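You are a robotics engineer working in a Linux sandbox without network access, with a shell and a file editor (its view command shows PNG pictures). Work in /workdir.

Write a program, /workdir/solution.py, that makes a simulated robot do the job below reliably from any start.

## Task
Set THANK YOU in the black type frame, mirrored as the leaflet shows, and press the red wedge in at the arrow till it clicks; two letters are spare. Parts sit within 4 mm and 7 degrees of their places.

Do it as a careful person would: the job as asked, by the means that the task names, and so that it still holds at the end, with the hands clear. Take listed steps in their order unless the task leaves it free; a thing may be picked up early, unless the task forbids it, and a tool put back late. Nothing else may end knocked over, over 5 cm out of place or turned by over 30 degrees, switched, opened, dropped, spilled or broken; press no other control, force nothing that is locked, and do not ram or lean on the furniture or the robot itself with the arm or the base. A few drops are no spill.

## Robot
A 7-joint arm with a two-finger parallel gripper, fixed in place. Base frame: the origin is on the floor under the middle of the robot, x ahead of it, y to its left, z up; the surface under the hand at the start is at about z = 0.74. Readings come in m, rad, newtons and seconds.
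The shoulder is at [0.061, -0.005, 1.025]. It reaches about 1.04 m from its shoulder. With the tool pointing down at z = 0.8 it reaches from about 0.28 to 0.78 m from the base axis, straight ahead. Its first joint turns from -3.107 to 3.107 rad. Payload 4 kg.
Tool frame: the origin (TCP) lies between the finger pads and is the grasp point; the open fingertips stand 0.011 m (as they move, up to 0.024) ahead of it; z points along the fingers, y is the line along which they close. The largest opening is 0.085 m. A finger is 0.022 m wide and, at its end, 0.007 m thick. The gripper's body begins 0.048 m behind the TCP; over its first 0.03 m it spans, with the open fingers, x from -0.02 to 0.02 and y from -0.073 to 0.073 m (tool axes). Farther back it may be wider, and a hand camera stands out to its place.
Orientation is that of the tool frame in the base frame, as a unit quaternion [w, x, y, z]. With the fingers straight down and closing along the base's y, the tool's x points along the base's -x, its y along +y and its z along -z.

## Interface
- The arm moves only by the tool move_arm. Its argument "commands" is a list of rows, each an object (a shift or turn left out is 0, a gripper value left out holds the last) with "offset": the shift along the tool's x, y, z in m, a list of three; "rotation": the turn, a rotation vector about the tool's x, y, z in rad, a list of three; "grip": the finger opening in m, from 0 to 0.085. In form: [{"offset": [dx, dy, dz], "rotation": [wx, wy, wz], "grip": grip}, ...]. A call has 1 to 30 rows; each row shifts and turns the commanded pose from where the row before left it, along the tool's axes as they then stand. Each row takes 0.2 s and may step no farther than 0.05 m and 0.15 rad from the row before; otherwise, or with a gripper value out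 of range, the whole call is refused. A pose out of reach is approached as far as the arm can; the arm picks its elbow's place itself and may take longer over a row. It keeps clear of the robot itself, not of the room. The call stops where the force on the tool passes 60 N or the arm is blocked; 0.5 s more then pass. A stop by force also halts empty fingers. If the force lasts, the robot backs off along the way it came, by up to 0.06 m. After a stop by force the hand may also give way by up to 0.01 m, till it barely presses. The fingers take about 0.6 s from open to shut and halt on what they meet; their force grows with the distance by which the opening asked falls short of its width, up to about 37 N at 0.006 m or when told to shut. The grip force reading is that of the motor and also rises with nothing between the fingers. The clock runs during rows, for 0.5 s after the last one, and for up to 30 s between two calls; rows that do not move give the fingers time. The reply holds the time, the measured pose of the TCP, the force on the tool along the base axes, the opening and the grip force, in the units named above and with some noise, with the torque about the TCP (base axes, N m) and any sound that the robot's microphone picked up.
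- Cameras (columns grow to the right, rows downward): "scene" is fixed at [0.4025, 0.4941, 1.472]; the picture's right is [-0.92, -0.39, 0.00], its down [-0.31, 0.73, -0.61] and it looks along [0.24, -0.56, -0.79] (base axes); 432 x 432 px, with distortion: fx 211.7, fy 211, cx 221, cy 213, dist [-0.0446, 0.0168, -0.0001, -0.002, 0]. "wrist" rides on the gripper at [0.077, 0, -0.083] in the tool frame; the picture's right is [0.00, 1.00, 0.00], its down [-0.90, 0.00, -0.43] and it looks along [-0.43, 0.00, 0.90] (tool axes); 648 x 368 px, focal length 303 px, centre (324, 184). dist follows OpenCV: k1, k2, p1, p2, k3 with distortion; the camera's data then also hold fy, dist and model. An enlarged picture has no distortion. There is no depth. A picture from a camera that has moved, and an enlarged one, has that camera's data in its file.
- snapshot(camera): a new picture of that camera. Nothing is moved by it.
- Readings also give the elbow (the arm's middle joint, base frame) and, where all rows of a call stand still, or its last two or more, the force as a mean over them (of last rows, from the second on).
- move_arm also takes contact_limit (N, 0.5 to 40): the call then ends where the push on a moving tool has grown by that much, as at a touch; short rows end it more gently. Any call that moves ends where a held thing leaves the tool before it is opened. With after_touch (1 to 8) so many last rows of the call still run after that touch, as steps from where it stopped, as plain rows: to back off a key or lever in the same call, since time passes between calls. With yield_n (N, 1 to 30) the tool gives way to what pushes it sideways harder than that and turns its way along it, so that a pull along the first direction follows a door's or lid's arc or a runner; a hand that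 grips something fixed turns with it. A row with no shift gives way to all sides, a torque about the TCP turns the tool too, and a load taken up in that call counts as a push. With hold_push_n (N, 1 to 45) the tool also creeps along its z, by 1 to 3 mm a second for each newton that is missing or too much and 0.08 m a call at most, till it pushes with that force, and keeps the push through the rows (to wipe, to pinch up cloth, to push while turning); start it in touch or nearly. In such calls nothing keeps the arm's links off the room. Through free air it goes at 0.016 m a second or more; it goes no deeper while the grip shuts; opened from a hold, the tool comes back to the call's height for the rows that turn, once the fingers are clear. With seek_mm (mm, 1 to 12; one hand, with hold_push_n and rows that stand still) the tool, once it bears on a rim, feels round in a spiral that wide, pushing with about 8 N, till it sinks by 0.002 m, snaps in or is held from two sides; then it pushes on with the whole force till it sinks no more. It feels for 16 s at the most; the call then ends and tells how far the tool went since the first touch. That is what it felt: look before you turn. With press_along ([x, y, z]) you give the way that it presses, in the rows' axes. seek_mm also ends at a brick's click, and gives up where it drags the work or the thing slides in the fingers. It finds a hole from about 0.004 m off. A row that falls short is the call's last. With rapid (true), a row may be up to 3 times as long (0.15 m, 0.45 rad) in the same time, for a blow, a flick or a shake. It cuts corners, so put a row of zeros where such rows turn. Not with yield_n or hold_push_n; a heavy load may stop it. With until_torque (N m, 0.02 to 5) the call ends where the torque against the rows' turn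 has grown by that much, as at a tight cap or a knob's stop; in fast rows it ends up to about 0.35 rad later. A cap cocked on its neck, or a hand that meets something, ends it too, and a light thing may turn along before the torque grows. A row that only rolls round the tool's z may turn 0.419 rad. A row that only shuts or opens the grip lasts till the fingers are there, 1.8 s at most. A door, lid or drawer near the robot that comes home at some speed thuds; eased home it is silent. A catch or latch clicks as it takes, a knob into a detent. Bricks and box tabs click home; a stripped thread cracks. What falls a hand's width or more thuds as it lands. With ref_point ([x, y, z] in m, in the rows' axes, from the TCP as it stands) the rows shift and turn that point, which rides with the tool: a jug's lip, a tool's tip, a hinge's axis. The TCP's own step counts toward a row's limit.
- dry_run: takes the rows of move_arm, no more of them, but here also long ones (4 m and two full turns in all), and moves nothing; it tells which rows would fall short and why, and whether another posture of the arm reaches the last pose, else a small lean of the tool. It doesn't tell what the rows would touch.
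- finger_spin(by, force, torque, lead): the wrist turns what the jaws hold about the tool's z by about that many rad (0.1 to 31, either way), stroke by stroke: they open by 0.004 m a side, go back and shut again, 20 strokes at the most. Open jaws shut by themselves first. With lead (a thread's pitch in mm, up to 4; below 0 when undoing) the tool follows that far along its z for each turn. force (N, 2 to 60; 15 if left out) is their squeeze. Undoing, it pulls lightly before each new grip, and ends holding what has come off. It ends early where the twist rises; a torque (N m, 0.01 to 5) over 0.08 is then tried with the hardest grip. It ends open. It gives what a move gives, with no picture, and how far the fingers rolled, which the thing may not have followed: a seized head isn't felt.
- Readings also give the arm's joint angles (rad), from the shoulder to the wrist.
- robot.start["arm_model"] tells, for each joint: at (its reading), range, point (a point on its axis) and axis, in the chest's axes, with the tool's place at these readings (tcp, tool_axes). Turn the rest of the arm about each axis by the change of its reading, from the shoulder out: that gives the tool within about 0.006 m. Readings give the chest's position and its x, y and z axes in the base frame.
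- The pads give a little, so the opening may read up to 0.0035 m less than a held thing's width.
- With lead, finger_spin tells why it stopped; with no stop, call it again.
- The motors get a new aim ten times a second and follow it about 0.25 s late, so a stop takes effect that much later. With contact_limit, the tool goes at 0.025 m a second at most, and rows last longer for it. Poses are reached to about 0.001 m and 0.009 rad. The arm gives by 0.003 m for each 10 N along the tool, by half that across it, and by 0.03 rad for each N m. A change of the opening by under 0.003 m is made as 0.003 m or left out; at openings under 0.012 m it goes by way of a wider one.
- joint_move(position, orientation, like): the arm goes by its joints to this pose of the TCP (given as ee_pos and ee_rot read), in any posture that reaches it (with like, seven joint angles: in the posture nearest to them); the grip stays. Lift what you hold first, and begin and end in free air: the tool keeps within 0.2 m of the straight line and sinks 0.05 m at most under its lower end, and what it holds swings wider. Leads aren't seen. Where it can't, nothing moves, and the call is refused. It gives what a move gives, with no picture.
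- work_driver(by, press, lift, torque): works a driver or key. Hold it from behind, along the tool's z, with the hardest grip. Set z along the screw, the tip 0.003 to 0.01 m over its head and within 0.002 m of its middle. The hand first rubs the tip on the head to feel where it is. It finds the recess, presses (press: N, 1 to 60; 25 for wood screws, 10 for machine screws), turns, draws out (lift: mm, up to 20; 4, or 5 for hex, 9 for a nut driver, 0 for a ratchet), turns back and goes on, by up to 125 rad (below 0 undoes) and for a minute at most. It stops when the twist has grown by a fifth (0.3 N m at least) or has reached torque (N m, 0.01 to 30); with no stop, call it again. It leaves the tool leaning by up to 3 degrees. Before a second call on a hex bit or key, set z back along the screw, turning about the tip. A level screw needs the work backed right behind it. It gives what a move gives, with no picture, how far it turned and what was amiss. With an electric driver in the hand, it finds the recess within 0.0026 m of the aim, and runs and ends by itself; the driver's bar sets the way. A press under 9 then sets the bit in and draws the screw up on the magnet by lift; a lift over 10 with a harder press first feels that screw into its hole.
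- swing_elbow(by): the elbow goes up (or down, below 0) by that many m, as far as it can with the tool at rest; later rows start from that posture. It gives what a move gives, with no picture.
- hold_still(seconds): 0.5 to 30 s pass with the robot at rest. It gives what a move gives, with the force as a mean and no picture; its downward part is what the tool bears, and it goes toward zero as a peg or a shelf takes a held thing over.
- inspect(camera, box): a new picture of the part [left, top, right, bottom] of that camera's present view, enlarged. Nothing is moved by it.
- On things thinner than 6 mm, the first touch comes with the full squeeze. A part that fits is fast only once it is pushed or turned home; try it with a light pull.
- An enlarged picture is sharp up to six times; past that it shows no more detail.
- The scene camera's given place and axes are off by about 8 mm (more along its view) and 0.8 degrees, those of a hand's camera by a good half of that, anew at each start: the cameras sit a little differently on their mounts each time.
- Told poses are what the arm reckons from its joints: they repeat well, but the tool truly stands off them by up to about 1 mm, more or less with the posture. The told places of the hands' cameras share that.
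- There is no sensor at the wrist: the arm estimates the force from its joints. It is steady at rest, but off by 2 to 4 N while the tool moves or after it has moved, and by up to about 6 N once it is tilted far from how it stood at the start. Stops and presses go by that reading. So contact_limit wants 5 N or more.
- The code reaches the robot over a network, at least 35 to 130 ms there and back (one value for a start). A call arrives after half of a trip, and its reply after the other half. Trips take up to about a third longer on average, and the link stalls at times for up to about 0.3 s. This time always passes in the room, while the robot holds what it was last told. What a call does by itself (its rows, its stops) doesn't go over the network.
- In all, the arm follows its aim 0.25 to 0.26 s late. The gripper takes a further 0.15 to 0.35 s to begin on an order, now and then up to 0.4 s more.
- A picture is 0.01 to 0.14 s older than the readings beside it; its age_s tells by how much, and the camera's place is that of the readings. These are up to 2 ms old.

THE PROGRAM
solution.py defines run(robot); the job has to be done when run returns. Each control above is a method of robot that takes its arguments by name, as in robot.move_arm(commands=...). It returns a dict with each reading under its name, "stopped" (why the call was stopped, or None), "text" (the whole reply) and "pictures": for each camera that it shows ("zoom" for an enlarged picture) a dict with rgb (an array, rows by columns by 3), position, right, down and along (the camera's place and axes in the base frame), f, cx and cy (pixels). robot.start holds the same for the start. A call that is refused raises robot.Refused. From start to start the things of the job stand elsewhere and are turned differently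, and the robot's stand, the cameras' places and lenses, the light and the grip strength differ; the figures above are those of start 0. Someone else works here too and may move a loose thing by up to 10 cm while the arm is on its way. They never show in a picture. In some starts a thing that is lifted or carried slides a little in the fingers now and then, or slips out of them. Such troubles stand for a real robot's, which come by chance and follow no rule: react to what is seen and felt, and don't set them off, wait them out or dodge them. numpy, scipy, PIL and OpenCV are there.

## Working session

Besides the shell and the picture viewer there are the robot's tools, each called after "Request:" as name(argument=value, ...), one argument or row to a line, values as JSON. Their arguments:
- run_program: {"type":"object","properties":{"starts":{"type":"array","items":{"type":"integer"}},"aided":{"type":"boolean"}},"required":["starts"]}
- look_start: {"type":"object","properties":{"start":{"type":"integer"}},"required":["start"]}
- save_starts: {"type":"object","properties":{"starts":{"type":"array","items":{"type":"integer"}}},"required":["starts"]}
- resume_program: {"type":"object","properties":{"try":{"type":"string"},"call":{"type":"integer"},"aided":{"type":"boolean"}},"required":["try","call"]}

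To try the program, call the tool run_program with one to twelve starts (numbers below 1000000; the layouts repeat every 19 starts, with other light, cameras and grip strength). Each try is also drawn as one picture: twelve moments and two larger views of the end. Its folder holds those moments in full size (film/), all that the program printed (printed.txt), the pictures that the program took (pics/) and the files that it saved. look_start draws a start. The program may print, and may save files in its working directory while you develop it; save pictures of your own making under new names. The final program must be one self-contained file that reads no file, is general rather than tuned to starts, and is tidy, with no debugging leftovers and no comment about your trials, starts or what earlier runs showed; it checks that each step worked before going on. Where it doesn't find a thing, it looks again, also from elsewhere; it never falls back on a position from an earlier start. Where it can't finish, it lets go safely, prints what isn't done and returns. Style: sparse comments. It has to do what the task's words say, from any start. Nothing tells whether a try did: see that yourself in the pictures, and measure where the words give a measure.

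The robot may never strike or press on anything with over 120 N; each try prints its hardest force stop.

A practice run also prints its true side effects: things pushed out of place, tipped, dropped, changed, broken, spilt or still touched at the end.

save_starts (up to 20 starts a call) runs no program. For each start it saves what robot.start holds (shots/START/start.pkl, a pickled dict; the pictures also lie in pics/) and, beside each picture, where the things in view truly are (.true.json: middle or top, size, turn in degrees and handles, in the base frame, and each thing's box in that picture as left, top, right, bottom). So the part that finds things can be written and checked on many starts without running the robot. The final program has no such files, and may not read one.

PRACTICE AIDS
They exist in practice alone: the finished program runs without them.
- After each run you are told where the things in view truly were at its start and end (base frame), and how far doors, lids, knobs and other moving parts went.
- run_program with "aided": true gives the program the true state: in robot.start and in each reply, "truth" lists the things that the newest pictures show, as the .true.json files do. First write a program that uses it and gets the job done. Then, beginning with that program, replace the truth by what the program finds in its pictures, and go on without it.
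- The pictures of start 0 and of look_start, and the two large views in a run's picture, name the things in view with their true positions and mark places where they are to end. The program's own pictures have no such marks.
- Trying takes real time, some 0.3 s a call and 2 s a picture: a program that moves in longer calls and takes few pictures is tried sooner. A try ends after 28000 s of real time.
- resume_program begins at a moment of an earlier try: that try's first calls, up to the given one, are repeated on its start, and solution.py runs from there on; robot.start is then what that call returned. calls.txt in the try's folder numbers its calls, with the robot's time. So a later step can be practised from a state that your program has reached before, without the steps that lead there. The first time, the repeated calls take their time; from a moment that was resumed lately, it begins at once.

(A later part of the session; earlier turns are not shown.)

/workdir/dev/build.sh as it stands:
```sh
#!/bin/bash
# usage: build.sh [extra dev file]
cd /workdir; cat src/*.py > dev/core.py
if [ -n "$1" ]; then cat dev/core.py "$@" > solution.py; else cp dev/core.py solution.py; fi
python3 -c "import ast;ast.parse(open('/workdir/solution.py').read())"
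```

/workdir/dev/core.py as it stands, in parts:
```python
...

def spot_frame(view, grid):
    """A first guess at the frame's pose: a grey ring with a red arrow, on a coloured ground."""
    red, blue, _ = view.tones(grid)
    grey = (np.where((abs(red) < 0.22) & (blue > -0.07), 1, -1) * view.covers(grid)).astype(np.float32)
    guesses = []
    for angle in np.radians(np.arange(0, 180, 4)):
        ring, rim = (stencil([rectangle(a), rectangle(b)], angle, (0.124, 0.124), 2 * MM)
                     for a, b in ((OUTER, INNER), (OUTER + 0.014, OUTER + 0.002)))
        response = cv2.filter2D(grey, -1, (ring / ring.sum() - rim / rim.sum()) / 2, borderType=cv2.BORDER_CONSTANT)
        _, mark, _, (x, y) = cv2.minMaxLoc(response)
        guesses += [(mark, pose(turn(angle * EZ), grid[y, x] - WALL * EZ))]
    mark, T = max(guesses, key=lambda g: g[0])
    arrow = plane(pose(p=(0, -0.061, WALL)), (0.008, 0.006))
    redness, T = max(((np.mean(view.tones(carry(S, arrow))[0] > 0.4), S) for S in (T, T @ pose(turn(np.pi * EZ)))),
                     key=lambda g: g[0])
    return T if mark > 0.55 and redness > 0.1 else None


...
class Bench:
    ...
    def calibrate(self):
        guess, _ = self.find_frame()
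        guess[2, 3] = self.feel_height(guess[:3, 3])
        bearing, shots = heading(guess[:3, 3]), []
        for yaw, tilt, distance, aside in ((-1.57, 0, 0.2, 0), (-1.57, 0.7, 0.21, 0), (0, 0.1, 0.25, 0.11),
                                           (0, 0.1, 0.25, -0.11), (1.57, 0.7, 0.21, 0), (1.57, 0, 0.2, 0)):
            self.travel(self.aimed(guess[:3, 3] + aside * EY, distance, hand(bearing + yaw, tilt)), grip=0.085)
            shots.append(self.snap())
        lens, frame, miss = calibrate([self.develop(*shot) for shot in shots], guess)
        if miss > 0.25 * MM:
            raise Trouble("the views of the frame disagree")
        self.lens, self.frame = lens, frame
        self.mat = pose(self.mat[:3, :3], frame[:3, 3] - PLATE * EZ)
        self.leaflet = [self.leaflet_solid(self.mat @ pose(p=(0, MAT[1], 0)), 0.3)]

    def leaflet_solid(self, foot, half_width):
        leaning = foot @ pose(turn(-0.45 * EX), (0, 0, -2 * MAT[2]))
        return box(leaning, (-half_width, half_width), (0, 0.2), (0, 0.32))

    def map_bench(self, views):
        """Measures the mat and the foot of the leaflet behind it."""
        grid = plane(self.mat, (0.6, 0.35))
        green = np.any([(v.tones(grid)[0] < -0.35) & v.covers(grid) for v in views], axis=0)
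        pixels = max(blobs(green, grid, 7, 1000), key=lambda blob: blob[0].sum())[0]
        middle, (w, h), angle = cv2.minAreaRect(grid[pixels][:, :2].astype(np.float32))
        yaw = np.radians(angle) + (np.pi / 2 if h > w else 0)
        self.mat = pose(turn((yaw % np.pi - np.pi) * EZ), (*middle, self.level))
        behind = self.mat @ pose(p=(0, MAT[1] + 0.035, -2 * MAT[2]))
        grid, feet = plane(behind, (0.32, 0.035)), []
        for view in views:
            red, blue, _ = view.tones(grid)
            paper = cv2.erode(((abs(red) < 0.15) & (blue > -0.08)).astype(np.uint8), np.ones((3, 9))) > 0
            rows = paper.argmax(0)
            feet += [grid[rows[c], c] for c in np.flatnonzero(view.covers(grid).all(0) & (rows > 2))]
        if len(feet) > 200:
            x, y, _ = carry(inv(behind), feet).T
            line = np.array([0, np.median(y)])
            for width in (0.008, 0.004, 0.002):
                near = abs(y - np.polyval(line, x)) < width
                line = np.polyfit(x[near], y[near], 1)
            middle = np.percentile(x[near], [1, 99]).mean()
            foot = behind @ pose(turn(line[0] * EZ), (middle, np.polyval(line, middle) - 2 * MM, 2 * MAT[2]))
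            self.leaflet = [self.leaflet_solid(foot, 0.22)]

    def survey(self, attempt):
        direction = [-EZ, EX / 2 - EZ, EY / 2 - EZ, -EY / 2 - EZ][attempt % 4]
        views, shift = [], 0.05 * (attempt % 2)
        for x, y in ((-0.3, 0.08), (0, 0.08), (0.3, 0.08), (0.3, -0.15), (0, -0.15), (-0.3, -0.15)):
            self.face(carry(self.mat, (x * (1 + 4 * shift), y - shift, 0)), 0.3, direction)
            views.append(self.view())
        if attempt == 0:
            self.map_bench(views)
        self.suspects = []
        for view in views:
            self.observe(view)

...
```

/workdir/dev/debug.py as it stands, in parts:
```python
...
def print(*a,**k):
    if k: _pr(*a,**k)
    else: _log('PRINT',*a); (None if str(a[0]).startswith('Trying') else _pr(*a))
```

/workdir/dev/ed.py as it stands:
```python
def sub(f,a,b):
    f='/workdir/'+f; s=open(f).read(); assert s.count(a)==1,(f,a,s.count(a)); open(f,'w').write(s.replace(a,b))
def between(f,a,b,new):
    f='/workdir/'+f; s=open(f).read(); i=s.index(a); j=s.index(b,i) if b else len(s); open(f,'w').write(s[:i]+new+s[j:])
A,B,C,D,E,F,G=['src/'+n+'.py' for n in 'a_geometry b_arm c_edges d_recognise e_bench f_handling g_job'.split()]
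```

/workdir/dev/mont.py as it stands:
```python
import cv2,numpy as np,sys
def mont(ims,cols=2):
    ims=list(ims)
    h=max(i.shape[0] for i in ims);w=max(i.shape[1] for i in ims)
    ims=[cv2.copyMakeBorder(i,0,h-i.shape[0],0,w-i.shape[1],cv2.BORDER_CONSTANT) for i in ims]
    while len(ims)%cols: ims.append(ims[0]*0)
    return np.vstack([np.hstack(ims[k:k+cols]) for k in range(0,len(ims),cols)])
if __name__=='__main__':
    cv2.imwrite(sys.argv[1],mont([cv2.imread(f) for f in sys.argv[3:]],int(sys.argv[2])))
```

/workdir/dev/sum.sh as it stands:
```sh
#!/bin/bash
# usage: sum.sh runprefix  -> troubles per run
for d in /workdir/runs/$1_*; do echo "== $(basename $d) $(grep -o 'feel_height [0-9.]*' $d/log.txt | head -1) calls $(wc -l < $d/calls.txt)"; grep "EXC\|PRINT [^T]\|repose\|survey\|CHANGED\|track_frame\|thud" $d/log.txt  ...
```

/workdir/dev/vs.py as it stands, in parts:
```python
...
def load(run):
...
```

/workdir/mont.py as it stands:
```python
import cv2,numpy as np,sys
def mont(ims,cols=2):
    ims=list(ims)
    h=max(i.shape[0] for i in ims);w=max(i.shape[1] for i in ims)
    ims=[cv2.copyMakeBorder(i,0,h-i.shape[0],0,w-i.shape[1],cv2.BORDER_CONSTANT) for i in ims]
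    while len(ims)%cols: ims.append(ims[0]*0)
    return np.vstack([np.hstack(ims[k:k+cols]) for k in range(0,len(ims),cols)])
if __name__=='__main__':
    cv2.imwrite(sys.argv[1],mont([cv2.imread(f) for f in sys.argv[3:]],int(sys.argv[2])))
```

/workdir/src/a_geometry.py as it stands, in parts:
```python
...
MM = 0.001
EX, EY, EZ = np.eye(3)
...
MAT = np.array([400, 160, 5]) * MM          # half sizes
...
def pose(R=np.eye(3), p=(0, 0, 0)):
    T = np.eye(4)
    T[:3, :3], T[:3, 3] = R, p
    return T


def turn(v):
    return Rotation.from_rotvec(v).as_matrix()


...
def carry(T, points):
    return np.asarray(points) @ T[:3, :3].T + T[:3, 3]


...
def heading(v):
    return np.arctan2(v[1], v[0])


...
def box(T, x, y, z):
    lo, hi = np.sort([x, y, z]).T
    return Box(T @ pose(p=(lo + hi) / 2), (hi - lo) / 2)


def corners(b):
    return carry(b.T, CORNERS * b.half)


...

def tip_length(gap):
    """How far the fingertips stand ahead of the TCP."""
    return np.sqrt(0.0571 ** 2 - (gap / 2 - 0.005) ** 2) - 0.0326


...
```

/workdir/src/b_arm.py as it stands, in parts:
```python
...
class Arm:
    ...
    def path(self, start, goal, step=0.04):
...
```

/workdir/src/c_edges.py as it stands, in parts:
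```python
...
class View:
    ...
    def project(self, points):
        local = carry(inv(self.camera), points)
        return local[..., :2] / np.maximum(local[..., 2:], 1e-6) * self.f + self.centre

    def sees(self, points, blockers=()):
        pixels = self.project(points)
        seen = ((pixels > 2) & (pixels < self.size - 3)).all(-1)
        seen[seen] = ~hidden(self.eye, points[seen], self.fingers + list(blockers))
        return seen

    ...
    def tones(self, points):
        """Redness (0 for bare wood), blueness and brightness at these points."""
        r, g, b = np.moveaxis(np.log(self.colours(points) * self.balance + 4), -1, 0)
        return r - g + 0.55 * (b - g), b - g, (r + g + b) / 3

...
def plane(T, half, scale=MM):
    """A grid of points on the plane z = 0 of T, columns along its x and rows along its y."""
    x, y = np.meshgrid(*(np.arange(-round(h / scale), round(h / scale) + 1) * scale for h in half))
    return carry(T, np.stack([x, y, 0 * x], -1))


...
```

Request:
run_program(
  starts=[0,2,5,13,17],
)

```text
start 0: the program ran to its end; ended at 2059 s after 749 calls; force stops 0; side effects: none; picture: runs/012_start0/film.png
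truly, at the start (base frame, m): letter t type block middle [0.573, -0.011, 0.762], turned 79.0 degrees; letter h type block middle [0.652, 0.085, 0.762], turned 177.0 degrees; letter a type block middle [0.727, -0.4, 0.762], turned 61.0 degrees; letter n type block middle [0.632, 0.246, 0.762], turned 58.0 degrees; letter k type block middle [0.714, 0.0, 0.762], turned -126.0 degrees; heart type block middle [0.755, -0.301, 0.762], turned 73.0 degrees; letter y type block middle [0.736, -0.174, 0.762], turned 148.0 degrees; letter o type block middle [0.662, -0.379, 0.762], turned 118.0 degrees; letter u type block middle [0.701, 0.105, 0.762], turned 55.0 degrees; heart type block middle [0.754, -0.229, 0.762], turned -108.0 degrees; spacing bar middle [0.439, 0.033, 0.755], turned 55.0 degrees; spacing bar middle [0.42, -0.349, 0.747], turned 111.0 degrees; red locking wedge middle [0.44, -0.078, 0.753], turned 131.0 degrees; black type frame middle [0.615, -0.135, 0.758], turned -90.0 degrees; green project board middle [0.615, -0.135, 0.745], turned -90.0 degrees; letter v type block middle [0.68, -0.28, 0.762], turned -85.0 degrees
truly, at the end (base frame, m): letter t type block middle [0.652, -0.182, 0.767], turned -90.0 degrees; letter h type block middle [0.652, -0.158, 0.767], turned 90.0 degrees; letter a type block middle [0.652, -0.134, 0.767], turned -90.0 degrees; letter n type block middle [0.652, -0.11, 0.767], turned 90.0 degrees; letter k type block middle [0.652, -0.086, 0.767], turned -90.0 degrees; heart type block middle [0.608, -0.182, 0.767], turned -90.0 degrees; letter y type block middle [0.608, -0.158, 0.767], turned -90.0 degrees; letter o type block middle [0.608, -0.134, 0.767], turned 90.0 degrees; letter u type block middle [0.608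, -0.11, 0.767], turned -90.0 degrees; heart type block middle [0.608, -0.086, 0.767], turned -90.0 degrees; spacing bar middle [0.63, -0.134, 0.763], turned 90.0 degrees; spacing bar middle [0.54, -0.344, 0.81], turned 79.0 degrees; red locking wedge middle [0.439, -0.078, 0.753], turned 131.0 degrees; letter e type block middle [0.605, -0.35, 0.762], turned -94.0 degrees; letter v type block middle [0.68, -0.28, 0.762], turned -85.0 degrees; black type frame middle [0.615, -0.135, 0.758], turned -90.0 degrees
Stopping: bar is not to be found
Not set: bar, wedge
The wedge has not clicked in.

start 2: the program ran to its end; ended at 861 s after 548 calls; force stops 0; side effects: none; picture: runs/012_start2/film.png
truly, at the start (base frame, m): letter t type block middle [0.717, -0.177, 0.762], turned -97.0 degrees; letter h type block middle [0.744, 0.028, 0.762], turned -77.0 degrees; letter a type block middle [0.682, -0.459, 0.762], turned 33.0 degrees; letter n type block middle [0.605, 0.245, 0.762], turned 14.0 degrees; letter k type block middle [0.65, -0.024, 0.762], turned 137.0 degrees; letter y type block middle [0.605, 0.08, 0.762], turned -88.0 degrees; letter o type block middle [0.766, -0.441, 0.762], turned -74.0 degrees; letter u type block middle [0.624, 0.196, 0.762], turned -75.0 degrees; heart type block middle [0.729, -0.021, 0.762], turned 158.0 degrees; spacing bar middle [0.497, 0.003, 0.758], turned -108.0 degrees; spacing bar middle [0.559, -0.507, 0.758], turned 77.0 degrees; red locking wedge middle [0.502, -0.208, 0.757], turned -106.0 degrees; black type frame middle [0.615, -0.135, 0.758], turned -90.0 degrees; green project board middle [0.615, -0.135, 0.745], turned -90.0 degrees; letter v type block middle [0.68, -0.28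, 0.762], turned -85.0 degrees; letter e type block middle [0.605, -0.35, 0.762], turned -94.0 degrees
truly, at the end (base frame, m): letter t type block middle [0.652, -0.181, 0.767], turned -90.0 degrees; letter h type block middle [0.652, -0.157, 0.767], turned -90.0 degrees; letter a type block middle [0.652, -0.133, 0.767], turned -90.0 degrees; letter n type block middle [0.652, -0.109, 0.767], turned 90.0 degrees; letter k type block middle [0.652, -0.085, 0.767], turned -90.0 degrees; heart type block middle [0.608, -0.181, 0.767], turned -90.0 degrees; letter y type block middle [0.608, -0.157, 0.767], turned -90.0 degrees; letter o type block middle [0.608, -0.133, 0.767], turned -90.0 degrees; letter u type block middle [0.608, -0.109, 0.767], turned -90.0 degrees; heart type block middle [0.608, -0.085, 0.767], turned -90.0 degrees; spacing bar middle [0.586, -0.133, 0.763], turned -90.0 degrees; spacing bar middle [0.63, -0.133, 0.763], turned 90.0 degrees; red locking wedge middle [0.571, -0.133, 0.766], turned 91.0 degrees; black type frame middle [0.615, -0.133, 0.758], turned -90.0 degrees; green project board middle [0.615, -0.135, 0.745], turned -90.0 degrees; letter v type block middle [0.68, -0.28, 0.762], turned -85.0 degrees
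THANK YOU is set and the wedge has clicked in.

start 5: the program ran to its end; ended at 1051 s after 644 calls; force stops 0; side effects: none; picture: runs/012_start5/film.png
truly, at the start (base frame, m): letter t type block middle [0.737, -0.368, 0.762], turned 177.0 degrees; letter h type block middle [0.758, -0.107, 0.762], turned 159.0 degrees; letter a type block middle [0.613, -0.541, 0.762], turned -40.0 degrees; letter n type block middle [0.617, 0.127, 0.762], turned 136.0 degrees; letter k type block middle [0.738, 0.024, 0.762], turned 52.0 degrees; heart type block middle [0.694, -0.071, 0.762], turned -11.0 degrees; letter y type block middle [0.585, 0.017, 0.762], turned 54.0 degrees; letter o type block middle [0.708, -0.513, 0.762], turned 60.0 degrees; letter u type block middle [0.73, 0.078, 0.762], turned 131.0 degrees; heart type block middle [0.741, -0.033, 0.762], turned 58.0 degrees; spacing bar middle [0.436, -0.075, 0.755], turned -127.0 degrees; spacing bar middle [0.434, -0.295, 0.754], turned 60.0 degrees; red locking wedge middle [0.543, -0.043, 0.757], turned 16.0 degrees; black type frame middle [0.615, -0.185, 0.758], turned -90.0 degrees; green project board middle [0.615, -0.185, 0.745], turned -90.0 degrees
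truly, at the end (base frame, m): letter t type block middle [0.652, -0.232, 0.767], turned -90.0 degrees; letter h type block middle [0.652, -0.208, 0.767], turned -90.0 degrees; letter a type block middle [0.652, -0.184, 0.767], turned -90.0 degrees; letter n type block middle [0.652, -0.16, 0.767], turned 90.0 degrees; letter k type block middle [0.652, -0.136, 0.767], turned -90.0 degrees; heart type block middle [0.608, -0.136, 0.767], turned -90.0 degrees; letter y type block middle [0.608, -0.208, 0.767], turned -90.0 degrees; letter o type block middle [0.608, -0.184, 0.767], turned -90.0 degrees; letter u type block middle [0.608, -0.16, 0.767], turned -90.0 degrees; heart type block middle [0.608, -0.232, 0.767], turned -90.0 degrees; spacing bar middle [0.63, -0.184, 0.763], turned -90.0 degrees; spacing bar middle [0.586, -0.184, 0.763], turned 90.0 degrees; red locking wedge middle [0.571, -0.184, 0.766], turned -90.0 degrees; black type frame middle [0.615, -0.184, 0.758], turned -90.0 degrees; green project board middle [0.615, -0.185, 0.745], turned -90.0 degrees; letter v type block middle [0.68, -0.33, 0.762], turned -85.0 degrees
THANK YOU is set and the wedge has clicked in.

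start 13: the program ran to its end; ended at 1514 s after 941 calls; force stops 0; side effects: none; picture: runs/012_start13/film.png
truly, at the start (base frame, m): letter t type block middle [0.731, -0.275, 0.762], turned 52.0 degrees; letter h type block middle [0.728, -0.156, 0.762], turned -80.0 degrees; letter a type block middle [0.752, -0.538, 0.762], turned 126.0 degrees; letter n type block middle [0.637, 0.126, 0.762], turned 91.0 degrees; letter k type block middle [0.605, -0.062, 0.762], turned -45.0 degrees; heart type block middle [0.73, -0.334, 0.762], turned -94.0 degrees; letter y type block middle [0.605, 0.03, 0.762], turned -88.0 degrees; letter o type block middle [0.746, -0.475, 0.762], turned 86.0 degrees; letter u type block middle [0.568, 0.168, 0.762], turned -72.0 degrees; heart type block middle [0.737, 0.027, 0.762], turned -102.0 degrees; spacing bar middle [0.543, -0.018, 0.758], turned 86.0 degrees; spacing bar middle [0.55, -0.512, 0.758], turned 124.0 degrees; red locking wedge middle [0.462, -0.192, 0.757], turned 95.0 degrees
truly, at the end (base frame, m): letter t type block middle [0.652, -0.232, 0.767], turned -90.0 degrees; letter h type block middle [0.652, -0.208, 0.767], turned 90.0 degrees; letter a type block middle [0.652, -0.184, 0.767], turned -90.0 degrees; letter n type block middle [0.652, -0.16, 0.767], turned -90.0 degrees; letter k type block middle [0.652, -0.136, 0.767], turned -90.0 degrees; heart type block middle [0.608, -0.233, 0.767], turned -90.0 degrees; letter y type block middle [0.608, -0.208, 0.767], turned -90.0 degrees; letter o type block middle [0.608, -0.184, 0.767], turned -90.0 degrees; letter u type block middle [0.608, -0.16, 0.767], turned -90.0 degrees; heart type block middle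 [0.608, -0.136, 0.767], turned -90.0 degrees; spacing bar middle [0.63, -0.184, 0.763], turned 90.0 degrees; spacing bar middle [0.565, -0.065, 0.758], turned 180.0 degrees; red locking wedge middle [0.462, -0.192, 0.757], turned 95.0 degrees; black type frame middle [0.615, -0.184, 0.758], turned -90.0 degrees; green project board middle [0.615, -0.185, 0.745], turned -90.0 degrees; letter v type block middle [0.68, -0.33, 0.762], turned -85.0 degrees
Stopping: no more headway
Not set: bar, wedge
The wedge has not clicked in.

start 17: the program ran to its end; ended at 1815 s after 577 calls; force stops 0; side effects: none; picture: runs/012_start17/film.png
truly, at the start (base frame, m): letter t type block middle [0.725, -0.211, 0.762], turned 3.0 degrees; letter h type block middle [0.758, -0.054, 0.762], turned 179.0 degrees; letter a type block middle [0.72, -0.337, 0.762], turned 4.0 degrees; letter n type block middle [0.802, 0.267, 0.755], turned 80.0 degrees; letter k type block middle [0.761, 0.153, 0.762], turned 159.0 degrees; heart type block middle [0.754, -0.099, 0.762], turned -14.0 degrees; letter y type block middle [0.732, 0.094, 0.762], turned -123.0 degrees; letter o type block middle [0.662, -0.264, 0.762], turned 140.0 degrees; letter u type block middle [0.674, 0.292, 0.762], turned 65.0 degrees; heart type block middle [0.6, 0.09, 0.762], turned 148.0 degrees; spacing bar middle [0.476, 0.07, 0.758], turned 51.0 degrees; spacing bar middle [0.468, -0.213, 0.758], turned -147.0 degrees; red locking wedge middle [0.466, -0.079, 0.757], turned 51.0 degrees; black type frame middle [0.615, -0.035, 0.758], turned -90.0 degrees; green project board middle [0.615, -0.035, 0.745], turned -90.0 degrees; letter e type block middle [0.605, -0.25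, 0.762], turned -94.0 degrees
truly, at the end (base frame, m): letter t type block middle [0.725, -0.211, 0.762], turned 3.0 degrees; letter h type block middle [0.758, -0.054, 0.762], turned 179.0 degrees; letter a type block middle [0.72, -0.337, 0.762], turned 4.0 degrees; letter n type block middle [0.802, 0.267, 0.755], turned 80.0 degrees; letter k type block middle [0.652, 0.014, 0.767], turned -90.0 degrees; heart type block middle [0.754, -0.099, 0.762], turned -14.0 degrees; letter y type block middle [0.732, 0.094, 0.762], turned -123.0 degrees; letter o type block middle [0.662, -0.264, 0.762], turned 140.0 degrees; letter u type block middle [0.674, 0.292, 0.762], turned 65.0 degrees; heart type block middle [0.6, 0.09, 0.762], turned 148.0 degrees; spacing bar middle [0.476, 0.07, 0.758], turned 51.0 degrees; spacing bar middle [0.468, -0.213, 0.758], turned -147.0 degrees; red locking wedge middle [0.466, -0.079, 0.757], turned 51.0 degrees; letter v type block middle [0.68, -0.18, 0.762], turned -85.0 degrees; type setting leaflet middle [0.895, -0.016, 0.873], turned -91.0 degrees; letter e type block middle [0.605, -0.25, 0.762], turned -94.0 degrees
Stopping: N is not to be found
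Not set: N, A, H, T, bar, heart, U, O, Y, heart, bar, wedge
The wedge has not clicked in.
```

```bash
cd /workdir; dev/sum.sh 012 150 16
```

```text
== 012_start0 feel_height 754.62 calls 749
[395]   load CHANGED [-1.37  0.23  3.59] [ 0.   1.7 -0. ]
[747]   EXC fill GivingUp('bar is not to be found') [ 1.2   1.58 -0.77] [-0.3, 0.1, -1.2]
[747] PRINT Stopping: bar is not to be found
[749] PRINT Not set: bar, wedge
== 012_start13 feel_height 754.42 calls 941
[357] track_frame moved 1.0 [ 614.81 -184.68] -89.97 (0.0s)
[572]   EXC put_down Trouble('stopped in row 7: the force on the tool changed by as much as [0. 0. 0.] [-4.1, 0.4, 1.8]
[703]   EXC fill Trouble('no room for the fingers beside bar') [-0.06  0.56 -0.11] [-2.6, 0.1, 1.4]
[735]   EXC fill Trouble('no room for the fingers beside bar') [ 0.13 -0.12 -0.11] [-1.8, 0.0, 3.3]
[766]   EXC fill Trouble('no room for the fingers beside bar') [0.1  0.59 0.36] [-5.1, -0.3, 0.0]
[798]   EXC fill Trouble('no room for the fingers beside bar') [-0.74  0.02  0.09] [-3.3, -1.0, 0.7]
[830]   EXC fill Trouble('no room for the fingers beside bar') [-0.48  0.53  0.29] [-3.8, -0.1, 0.2]
[862]   EXC fill Trouble('no room for the fingers beside bar') [-0.05 -0.03  0.4 ] [-4.0, 0.6, 1.6]
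[893]   EXC fill Trouble('no room for the fingers beside bar') [-0.32  0.22 -0.11] [-2.6, 0.1, 1.2]
[925]   EXC fill Trouble('no room for the fingers beside bar') [-0.52  0.53 -0.01] [-3.0, -0.3, 0.4]
[939] PRINT Stopping: no more headway
[941] PRINT Not set: bar, wedge
== 012_start17 feel_height 754.72 calls 577
[198]   EXC fill Trouble('block cannot be taken where it lies') [1.42 3.83 0.92] [-1.5, 0.5, -0.2]
[267] repose  (0.0s)
[513] repose  (0.0s)
[575]   EXC fill GivingUp('N is not to be found') [ 0.12 -0.2   0.77] [-3.1, -1.2, -1.3]
[575] PRINT Stopping: N is not to be found
[577] PRINT Not set: N, A, H, T, bar, heart, U, O, Y, heart, bar, wedge
== 012_start2 feel_height 754.62 calls 548
[408]   EXC fill Trouble('no room for the fingers beside bar') [-0.8  -0.21  0.18] [-0.6, -0.5, 2.5]
[441] track_frame moved 2.3 [ 614.66 -132.82] -89.98 (0.0s)
[453] track_frame moved 1.3 [ 615.33 -133.94] -90.50 (0.4s)
[529] track_frame moved 1.3 [ 614.79 -132.85] -89.99 (0.2s)
[538] track_frame moved 1.2 [ 615.28 -133.95] -90.55 (0.5s)
== 012_start5 feel_height 754.32 calls 643
[70]   EXC repose Trouble('it found no way there; nothing moved')
[81] repose  (0.0s)
[87]   EXC take Trouble('N is no longer where it was') [ 0.21  0.63 -0.14] [0.3, -0.6, -0.1]
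[378]   EXC step Trouble('bar cannot be taken where it lies') [-0.14  0.08  0.49] [0.5, -0.3, -0.5]
[396]   EXC step Trouble('bar cannot be taken where it lies') [-0.72 -0.01  0.37] [-1.6, -0.4, -1.1]
[414]   EXC step Trouble('bar cannot be taken where it lies') [-0.96 -0.21  0.39] [0.5, 0.0, 0.5]
[601]   load CHANGED [-0.55  0.4   2.41] [ 0.  -2.3  0. ]
```

```bash
cd /workdir; L(){ awk -F'[][]' -v a=$2 -v b=$3 '$2>=a && $2<=b' runs/$1/log.txt | grep -v "PRINT\|recover" | cut -c1-${4:-175}; }; L 012_start13 560 575; L 012_start13 680 703; echo; L 012_start5 55 90|grep -v tip; L 012_start5 355 425 260 |grep -v tip; echo; L 012_start2 435 455 | grep -v tip
```

```text
[565] take O@[ 746.05 -474.45  759.42] top[0 0 1] yaw86 tilt0 s0.91 ang [-4. 34.  0.] w24 o35 gap24.0 strain0.19 (0.1s)
[572]   !! move_arm stopped in row 7: the force on the tool changed by [] [0.4974, -0.2625, 0.7784] [-4.1, 0.4, 1.8]
[572]   EXC put_down Trouble('stopped in row 7: the force on the tool changed by as much as [0. 0. 0.] [-4.1, 0.4, 1.8]
[685] review K | N d(-0.6 0.2 0.0) a0 s0.49 | A d(-0.6 0.2 0.0) a0 s0.50 | H d(-0.9 0.1 0.0) a0 s0.47 | T d(-0.8 0.1 0.0) a0 s0.49 | ba | he | U | O | Y | he (4.5s)
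[694] examine bar [ 0.55 -0.51  0.76] -> bar@[ 549.95 -511.77  757.42] top[0 0 1] yaw124 tilt0 s0.65 nv3 (1.7s)
[700] take bar@[ 549.85 -511.85  757.42] top[0 0 1] yaw124 tilt0 s0.65 ang [-56.  -0.  -0.] w14 o25 gap14.0 strain0.71 (0.4s)
[703]   EXC fill Trouble('no room for the fingers beside bar') [-0.06  0.56 -0.11] [-2.6, 0.1, 1.4]

[67] review K (1.7s)
[70]   EXC repose Trouble('it found no way there; nothing moved')
[78] review K (1.6s)
[81] repose  (0.0s)
[84] examine N [0.62 0.13 0.76] -> N@[616.69 126.57 759.32] top[0 0 1] yaw137 tilt0 s0.88 nv1 (0.7s)
[87]   EXC take Trouble('N is no longer where it was') [ 0.21  0.63 -0.14] [0.3, -0.6, -0.1]
[357] take heart@[693.39 -71.31 759.32] top[0 0 1] yaw-11 tilt0 s0.90 ang [-11.  -0.  -0.] w30 o41 gap30.0 strain0.00 (0.2s)
[371] review K | N | A | H | T | STRAY bar@[ 630.08 -185.55  760.07] top[ 0  0 -1] yaw-90 tilt1 s0.82 | STRAY heart@[ 607.2  -135.99  764.4 ] top[0 0 1] yaw-90 tilt0 s0.65 (3.4s)
[378] examine bar [ 0.63 -0.19  0.76] -> bar@[ 630.68 -183.78  761.4 ] top[ 0 -1  0] yaw-90 tilt0 s0.60 nv3 (1.5s)
[378]   EXC step Trouble('bar cannot be taken where it lies') [-0.14  0.08  0.49] [0.5, -0.3, -0.5]
[385] review K | N | A | H | T | STRAY heart@[ 607.3  -136.21  764.4 ] top[0 0 1] yaw-90 tilt0 s0.68 | STRAY bar@[ 630.61 -184.75  761.4 ] top[ 0 -1  0] yaw-90 tilt0 s0.64 (2.6s)
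[396] examine bar [ 0.63 -0.18  0.76] -> bar@[ 630.17 -184.5   763.97] top[0 1 0] yaw-90 tilt1 s0.79 nv3 (3.3s)
[396]   EXC step Trouble('bar cannot be taken where it lies') [-0.72 -0.01  0.37] [-1.6, -0.4, -1.1]
[403] review K | N | A d(-0.7 0.3 0.0) a0 s0.50 | H | T | STRAY heart@[ 607.34 -135.94  764.41] top[0 0 1] yaw-90 tilt0 s0.61 | STRAY bar@[ 631.18 -185.65  759.87] top[0 1 0] yaw-90 tilt2 s0.75 (2.1s)
[414] examine bar [ 0.63 -0.19  0.76] -> bar@[ 629.06 -183.41  767.64] top[0 0 1] yaw-90 tilt3 s0.69 nv3 (3.3s)
[414]   EXC step Trouble('bar cannot be taken where it lies') [-0.96 -0.21  0.39] [0.5, 0.0, 0.5]
[421] review K | N d(-0.6 0.3 0.0) a0 s0.48 | A d(-0.6 0.2 0.0) a0 s0.45 | H | T d(-0.6 0.1 0.0) a0 s0.47 | he | ba (2.1s)

[437] take bar@[564.76 -15.43 757.63] top[ 0  0 -1] yaw180 tilt0 s0.61 ang [-0.  0. -0.] w14 o25 gap13.9 strain0.00 (0.2s)
[441] track_frame moved 2.3 [ 614.66 -132.82] -89.98 (0.0s)
[453] track_frame moved 1.3 [ 615.33 -133.94] -90.50 (0.4s)
[453] review K | N | A | H d(-0.8 0.2 0.0) a0 s0.49 | T | ba d(-0.4 1.2 0.0) a0 s0.78 | he | U | O | Y d(-0.7 -0.0 0.0) a1 s0.48 | he | ba d(-0.3 -12.8 -0.0) a1 s0.77 (3.9s)
```

```bash
cd /workdir; grep "map_bench\|survey\|examine\|EXC" runs/012_start17/log.txt | cut -c1-330 | head -24;  python3 - <<'E'
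import sys; sys.path.insert(0,'/workdir/dev')
from vs import *
V=load('012_start17'); ns=[n for n in V if 180<n<199]; print(ns)
ims=[V[n].rgb[...,::-1].astype(np.uint8) for n in ns[-4:]]
cv2.imwrite('v/a.png',mont(ims,2))
E
```

```text
[32] map_bench mat [615.18 -34.86 749.72] yaw -90.00 leaf [ 802.99  247.14  739.72  800.23 -192.85  739.72] (0.4s)
[32] survey U0.84 K0.77 bar0.67 wedge0.77 heart0.88 V0.76 Y0.84 heart0.86 H0.83 E0.83 O0.83 A0.80 T0.84 bar0.70 suspects [(0.16, [0.82, -0.24]), (0.18, [0.8, 0.27]), (0.27, [0.79, -0.2]), (0.41, [0.79, 0.19])] (6.4s)
[34] examine K [0.76 0.15 0.76] -> K@[761.28 153.47 759.72] top[0 0 1] yaw159 tilt0 s0.87 nv1 (0.8s)
[67] examine None [0.79 0.13 0.75] -> None nv3 (18.7s)
[75] examine None [ 0.79 -0.2   0.75] -> None nv3 (19.5s)
[83] examine None [ 0.85 -0.2   0.75] -> None nv3 (16.4s)
[91] examine None [ 0.79 -0.08  0.75] -> None nv3 (19.3s)
[99] examine None [ 0.8  -0.23  0.75] -> None nv3 (18.7s)
[107] examine None [ 0.79 -0.16  0.75] -> None nv3 (19.3s)
[120] examine None [ 0.83 -0.2   0.75] -> block@[ 832.38 -202.03  753.42] top[0 1 0] yaw94 tilt4 s0.43 nv3 (18.8s)
[129] examine block [ 0.83 -0.2   0.75] -> None nv3 (17.4s)
[144] examine None [ 0.84 -0.2   0.75] -> block@[ 828.29 -201.26  758.69] top[0 1 0] yaw91 tilt12 s0.47 nv3 (18.7s)
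[153] examine block [ 0.83 -0.2   0.76] -> None nv3 (18.9s)
[163] examine None [ 0.84 -0.2   0.75] -> None nv3 (19.0s)
[171] examine None [ 0.79 -0.09  0.75] -> None nv3 (19.8s)
[184] examine None [ 0.83 -0.2   0.75] -> block@[ 827.3  -201.44  766.88] top[0 1 0] yaw87 tilt25 s0.45 nv3 (19.3s)
[198] examine block [ 0.83 -0.2   0.77] -> block@[ 830.56 -201.9   757.93] top[0 1 0] yaw89 tilt26 s0.50 nv3 (19.0s)
[198]   EXC fill Trouble('block cannot be taken where it lies') [1.42 3.83 0.92] [-1.5, 0.5, -0.2]
[217] examine block [ 0.83 -0.2   0.76] -> None nv3 (11.9s)
[227] examine None [ 0.84 -0.2   0.75] -> None nv3 (12.1s)
[235] examine None [ 0.79 -0.09  0.75] -> None nv3 (14.4s)
[243] examine None [ 0.84 -0.2   0.75] -> None nv3 (18.4s)
[256] examine None [ 0.83 -0.2   0.75] -> block@[ 827.98 -201.59  754.32] top[0 1 0] yaw91 tilt3 s0.44 nv3 (18.4s)
[265] examine block [ 0.83 -0.2   0.75] -> None nv3 (18.7s)
[181, 184, 187, 190, 193, 195, 198]
```

View /workdir/v/a.png

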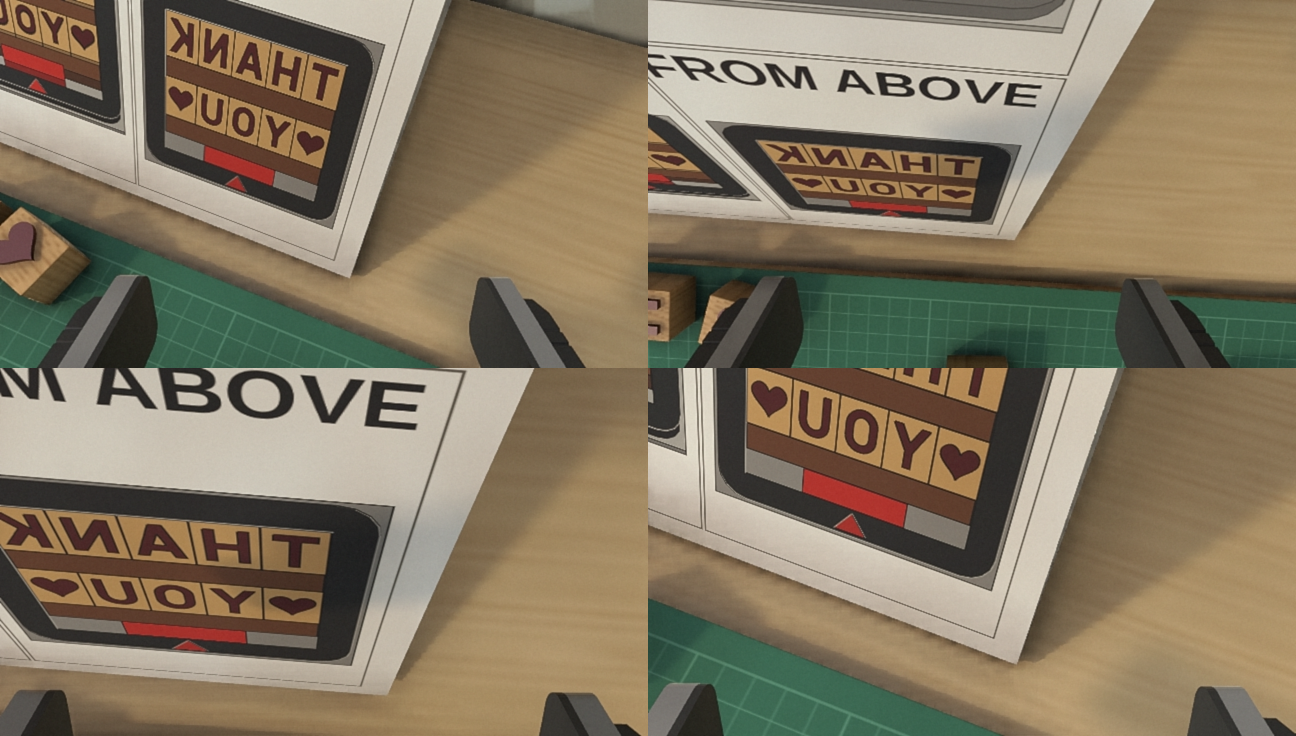

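```bash
cd /workdir; python3 - <<'X'
import sys; sys.path.insert(0,'/workdir/dev')
from ed import *
between(E,"        behind = self.mat @ pose(p=(0, MAT[1] + 0.035","    def survey(",'''        best_mark = 0.3
        for y, yaw in itertools.product(np.arange(5, 50, 1.5) * MM, np.arange(-4, 5) * 0.008):
            foot = self.mat @ pose(turn(yaw * EZ), (0, MAT[1] + y, -2 * MAT[2]))
            strips = [carry(foot, [[(x, *across) for x in np.arange(-150, 151) * 2 * MM]]) for across in
                      ((-2.5 * MM, 0), 3 * MM * np.array([np.sin(LEAN), np.cos(LEAN)]))]
            before, margin = (paper_share(views, strip[0]) for strip in strips)
            marks = np.convolve(margin - before, np.ones(int(LEAFLET / MM)), "same") * MM / LEAFLET
            if marks.max() > best_mark:
                best_mark = marks.max()
                self.leaflet = [leaflet_solid(foot @ pose(p=(marks.argmax() - 150) * 2 * MM * EX), LEAFLET + 0.008)]

''')
between(E,"    def leaflet_solid","    def map_bench","")
sub(E,"[self.leaflet_solid(self.mat @ pose(p=(0, MAT[1], 0)), 0.3)]","[leaflet_solid(self.mat @ pose(p=(0, MAT[1] + 0.01, -2 * MAT[2])), 0.3)]")
sub(A,"def tip_length(gap):",'''def leaflet_solid(foot, half_width):
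    return box(foot @ pose(turn((0.05 - LEAN) * EX)), (-half_width, half_width), (-2 * MM, 0.2), (0, 0.32))


def tip_length(gap):''')
sub(A,"\nROWS =","LEAFLET, LEAN = 0.21, 0.5                    # half its width, and how far it leans back\n\nROWS =")
sub(D,"def spot_frame(",'''def paper_share(views, points):
    """For each point, the share of the views of it in which it looks like white paper."""
    seen, paper = np.array([view.sees(points) for view in views]), []
    for view in views:
        red, blue, bright = view.tones(points)
        paper.append((abs(red) < 0.15) & (blue > -0.13) & (bright > 4))
    return (seen & paper).sum(0) / np.maximum(seen.sum(0), 1)


def spot_frame(''')
X
dev/build.sh dev/debug.py; cat >> dev/vs.py <<'E'
import json,glob
def fake(v,cls=Bench):
    b=cls.__new__(cls); b.frame,b.mat,b.leaflet,b.parts,b.suspects,b.load,b.lens,b.balance=v.frame,v.mat,list(v.leaflet),list(v.parts),[],v.load,v.lens,v.balance
    b.dismissed=[]
    return b
def survey_views(V): return [v for v in V.values() if v.frame is not None][:6]
E
python3 - <<'E'
import sys,time; sys.path.insert(0,'/workdir/dev')
from vs import *
for run in '010_start3 011_start1 011_start4 012_start0 012_start2 012_start5 012_start13 012_start17'.split():
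    vs=survey_views(load(run)); b=fake(vs[0]); t=time.time(); b.map_bench(vs)
    c=corners(b.leaflet[0])[[0,4]]; s=run.split('start')[1]
    tr=[x for f in glob.glob(f'shots/{s}/pics/*true.json') for x in (lambda j:j if isinstance(j,list) else j.get('things',[]))(json.load(open(f))) if 'leaflet' in x['name']]
    print(run,c.mean(0)[:2]*1000,round(np.degrees(heading(c[1]-c[0])),1),[(x['centre'],x.get('turn',x.get('yaw'))) for x in tr][:1],round(time.time()-t,1))
    g=plane(b.mat@pose(turn((np.pi/2-LEAN)*EX),(0,MAT[1]+.025,-.01))@pose(p=(0,.003,0)),(.1,0.001))
    print('    tones',np.median(np.array(vs[1].tones(g)).reshape(3,-1),1))
E
```

```text
010_start3 [ 798.34 -240.99] -89.1 [] 1.3
    tones [ 0.02 -0.03  5.23]
011_start1 [797.32  71.32] -90.5 [] 1.3
    tones [-0.01 -0.02  5.25]
011_start4 [790.65  13.38] -90.0 [] 1.2
    tones [-0.01 -0.02  5.29]
012_start0 [ 788.62 -134.81] -90.0 [] 1.4
    tones [ 0.01 -0.03  5.04]
012_start2 [ 788.63 -137.72] -90.0 [] 1.6
    tones [-0.   -0.04  5.05]
012_start5 [ 793.04 -207.11] -90.5 [] 1.7
    tones [-0.01 -0.02  5.26]
012_start13 [ 788.58 -184.84] -90.0 [] 1.5
    tones [-0.   -0.04  5.  ]
012_start17 [799.67 -16.83] -90.9 [] 1.6
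    tones [ 0.   -0.06  4.79]
```

```bash
cd /workdir; python3 - <<'E'
import sys,time; sys.path.insert(0,'/workdir/dev')
from vs import *
ims=[]
for run in '010_start3 012_start5'.split():
    vs=survey_views(load(run)); b=fake(vs[0]); b.map_bench(vs)
    c=corners(b.leaflet[0])
    for v in (vs[0],vs[2]):
        im=v.rgb[...,::-1].astype(np.uint8).copy()
        for i,j in((0,4),(0,1),(4,5)):
            for q in v.project(np.linspace(c[i],c[j],60)): 
                if abs(q).max()<2000: cv2.circle(im,tuple(q.astype(int)),2,(0,0,255),-1)
        ims.append(cv2.resize(im,None,fx=.7,fy=.7))
cv2.imwrite('v/a.png',mont(ims,2))
E
```

```text
(no output)
```

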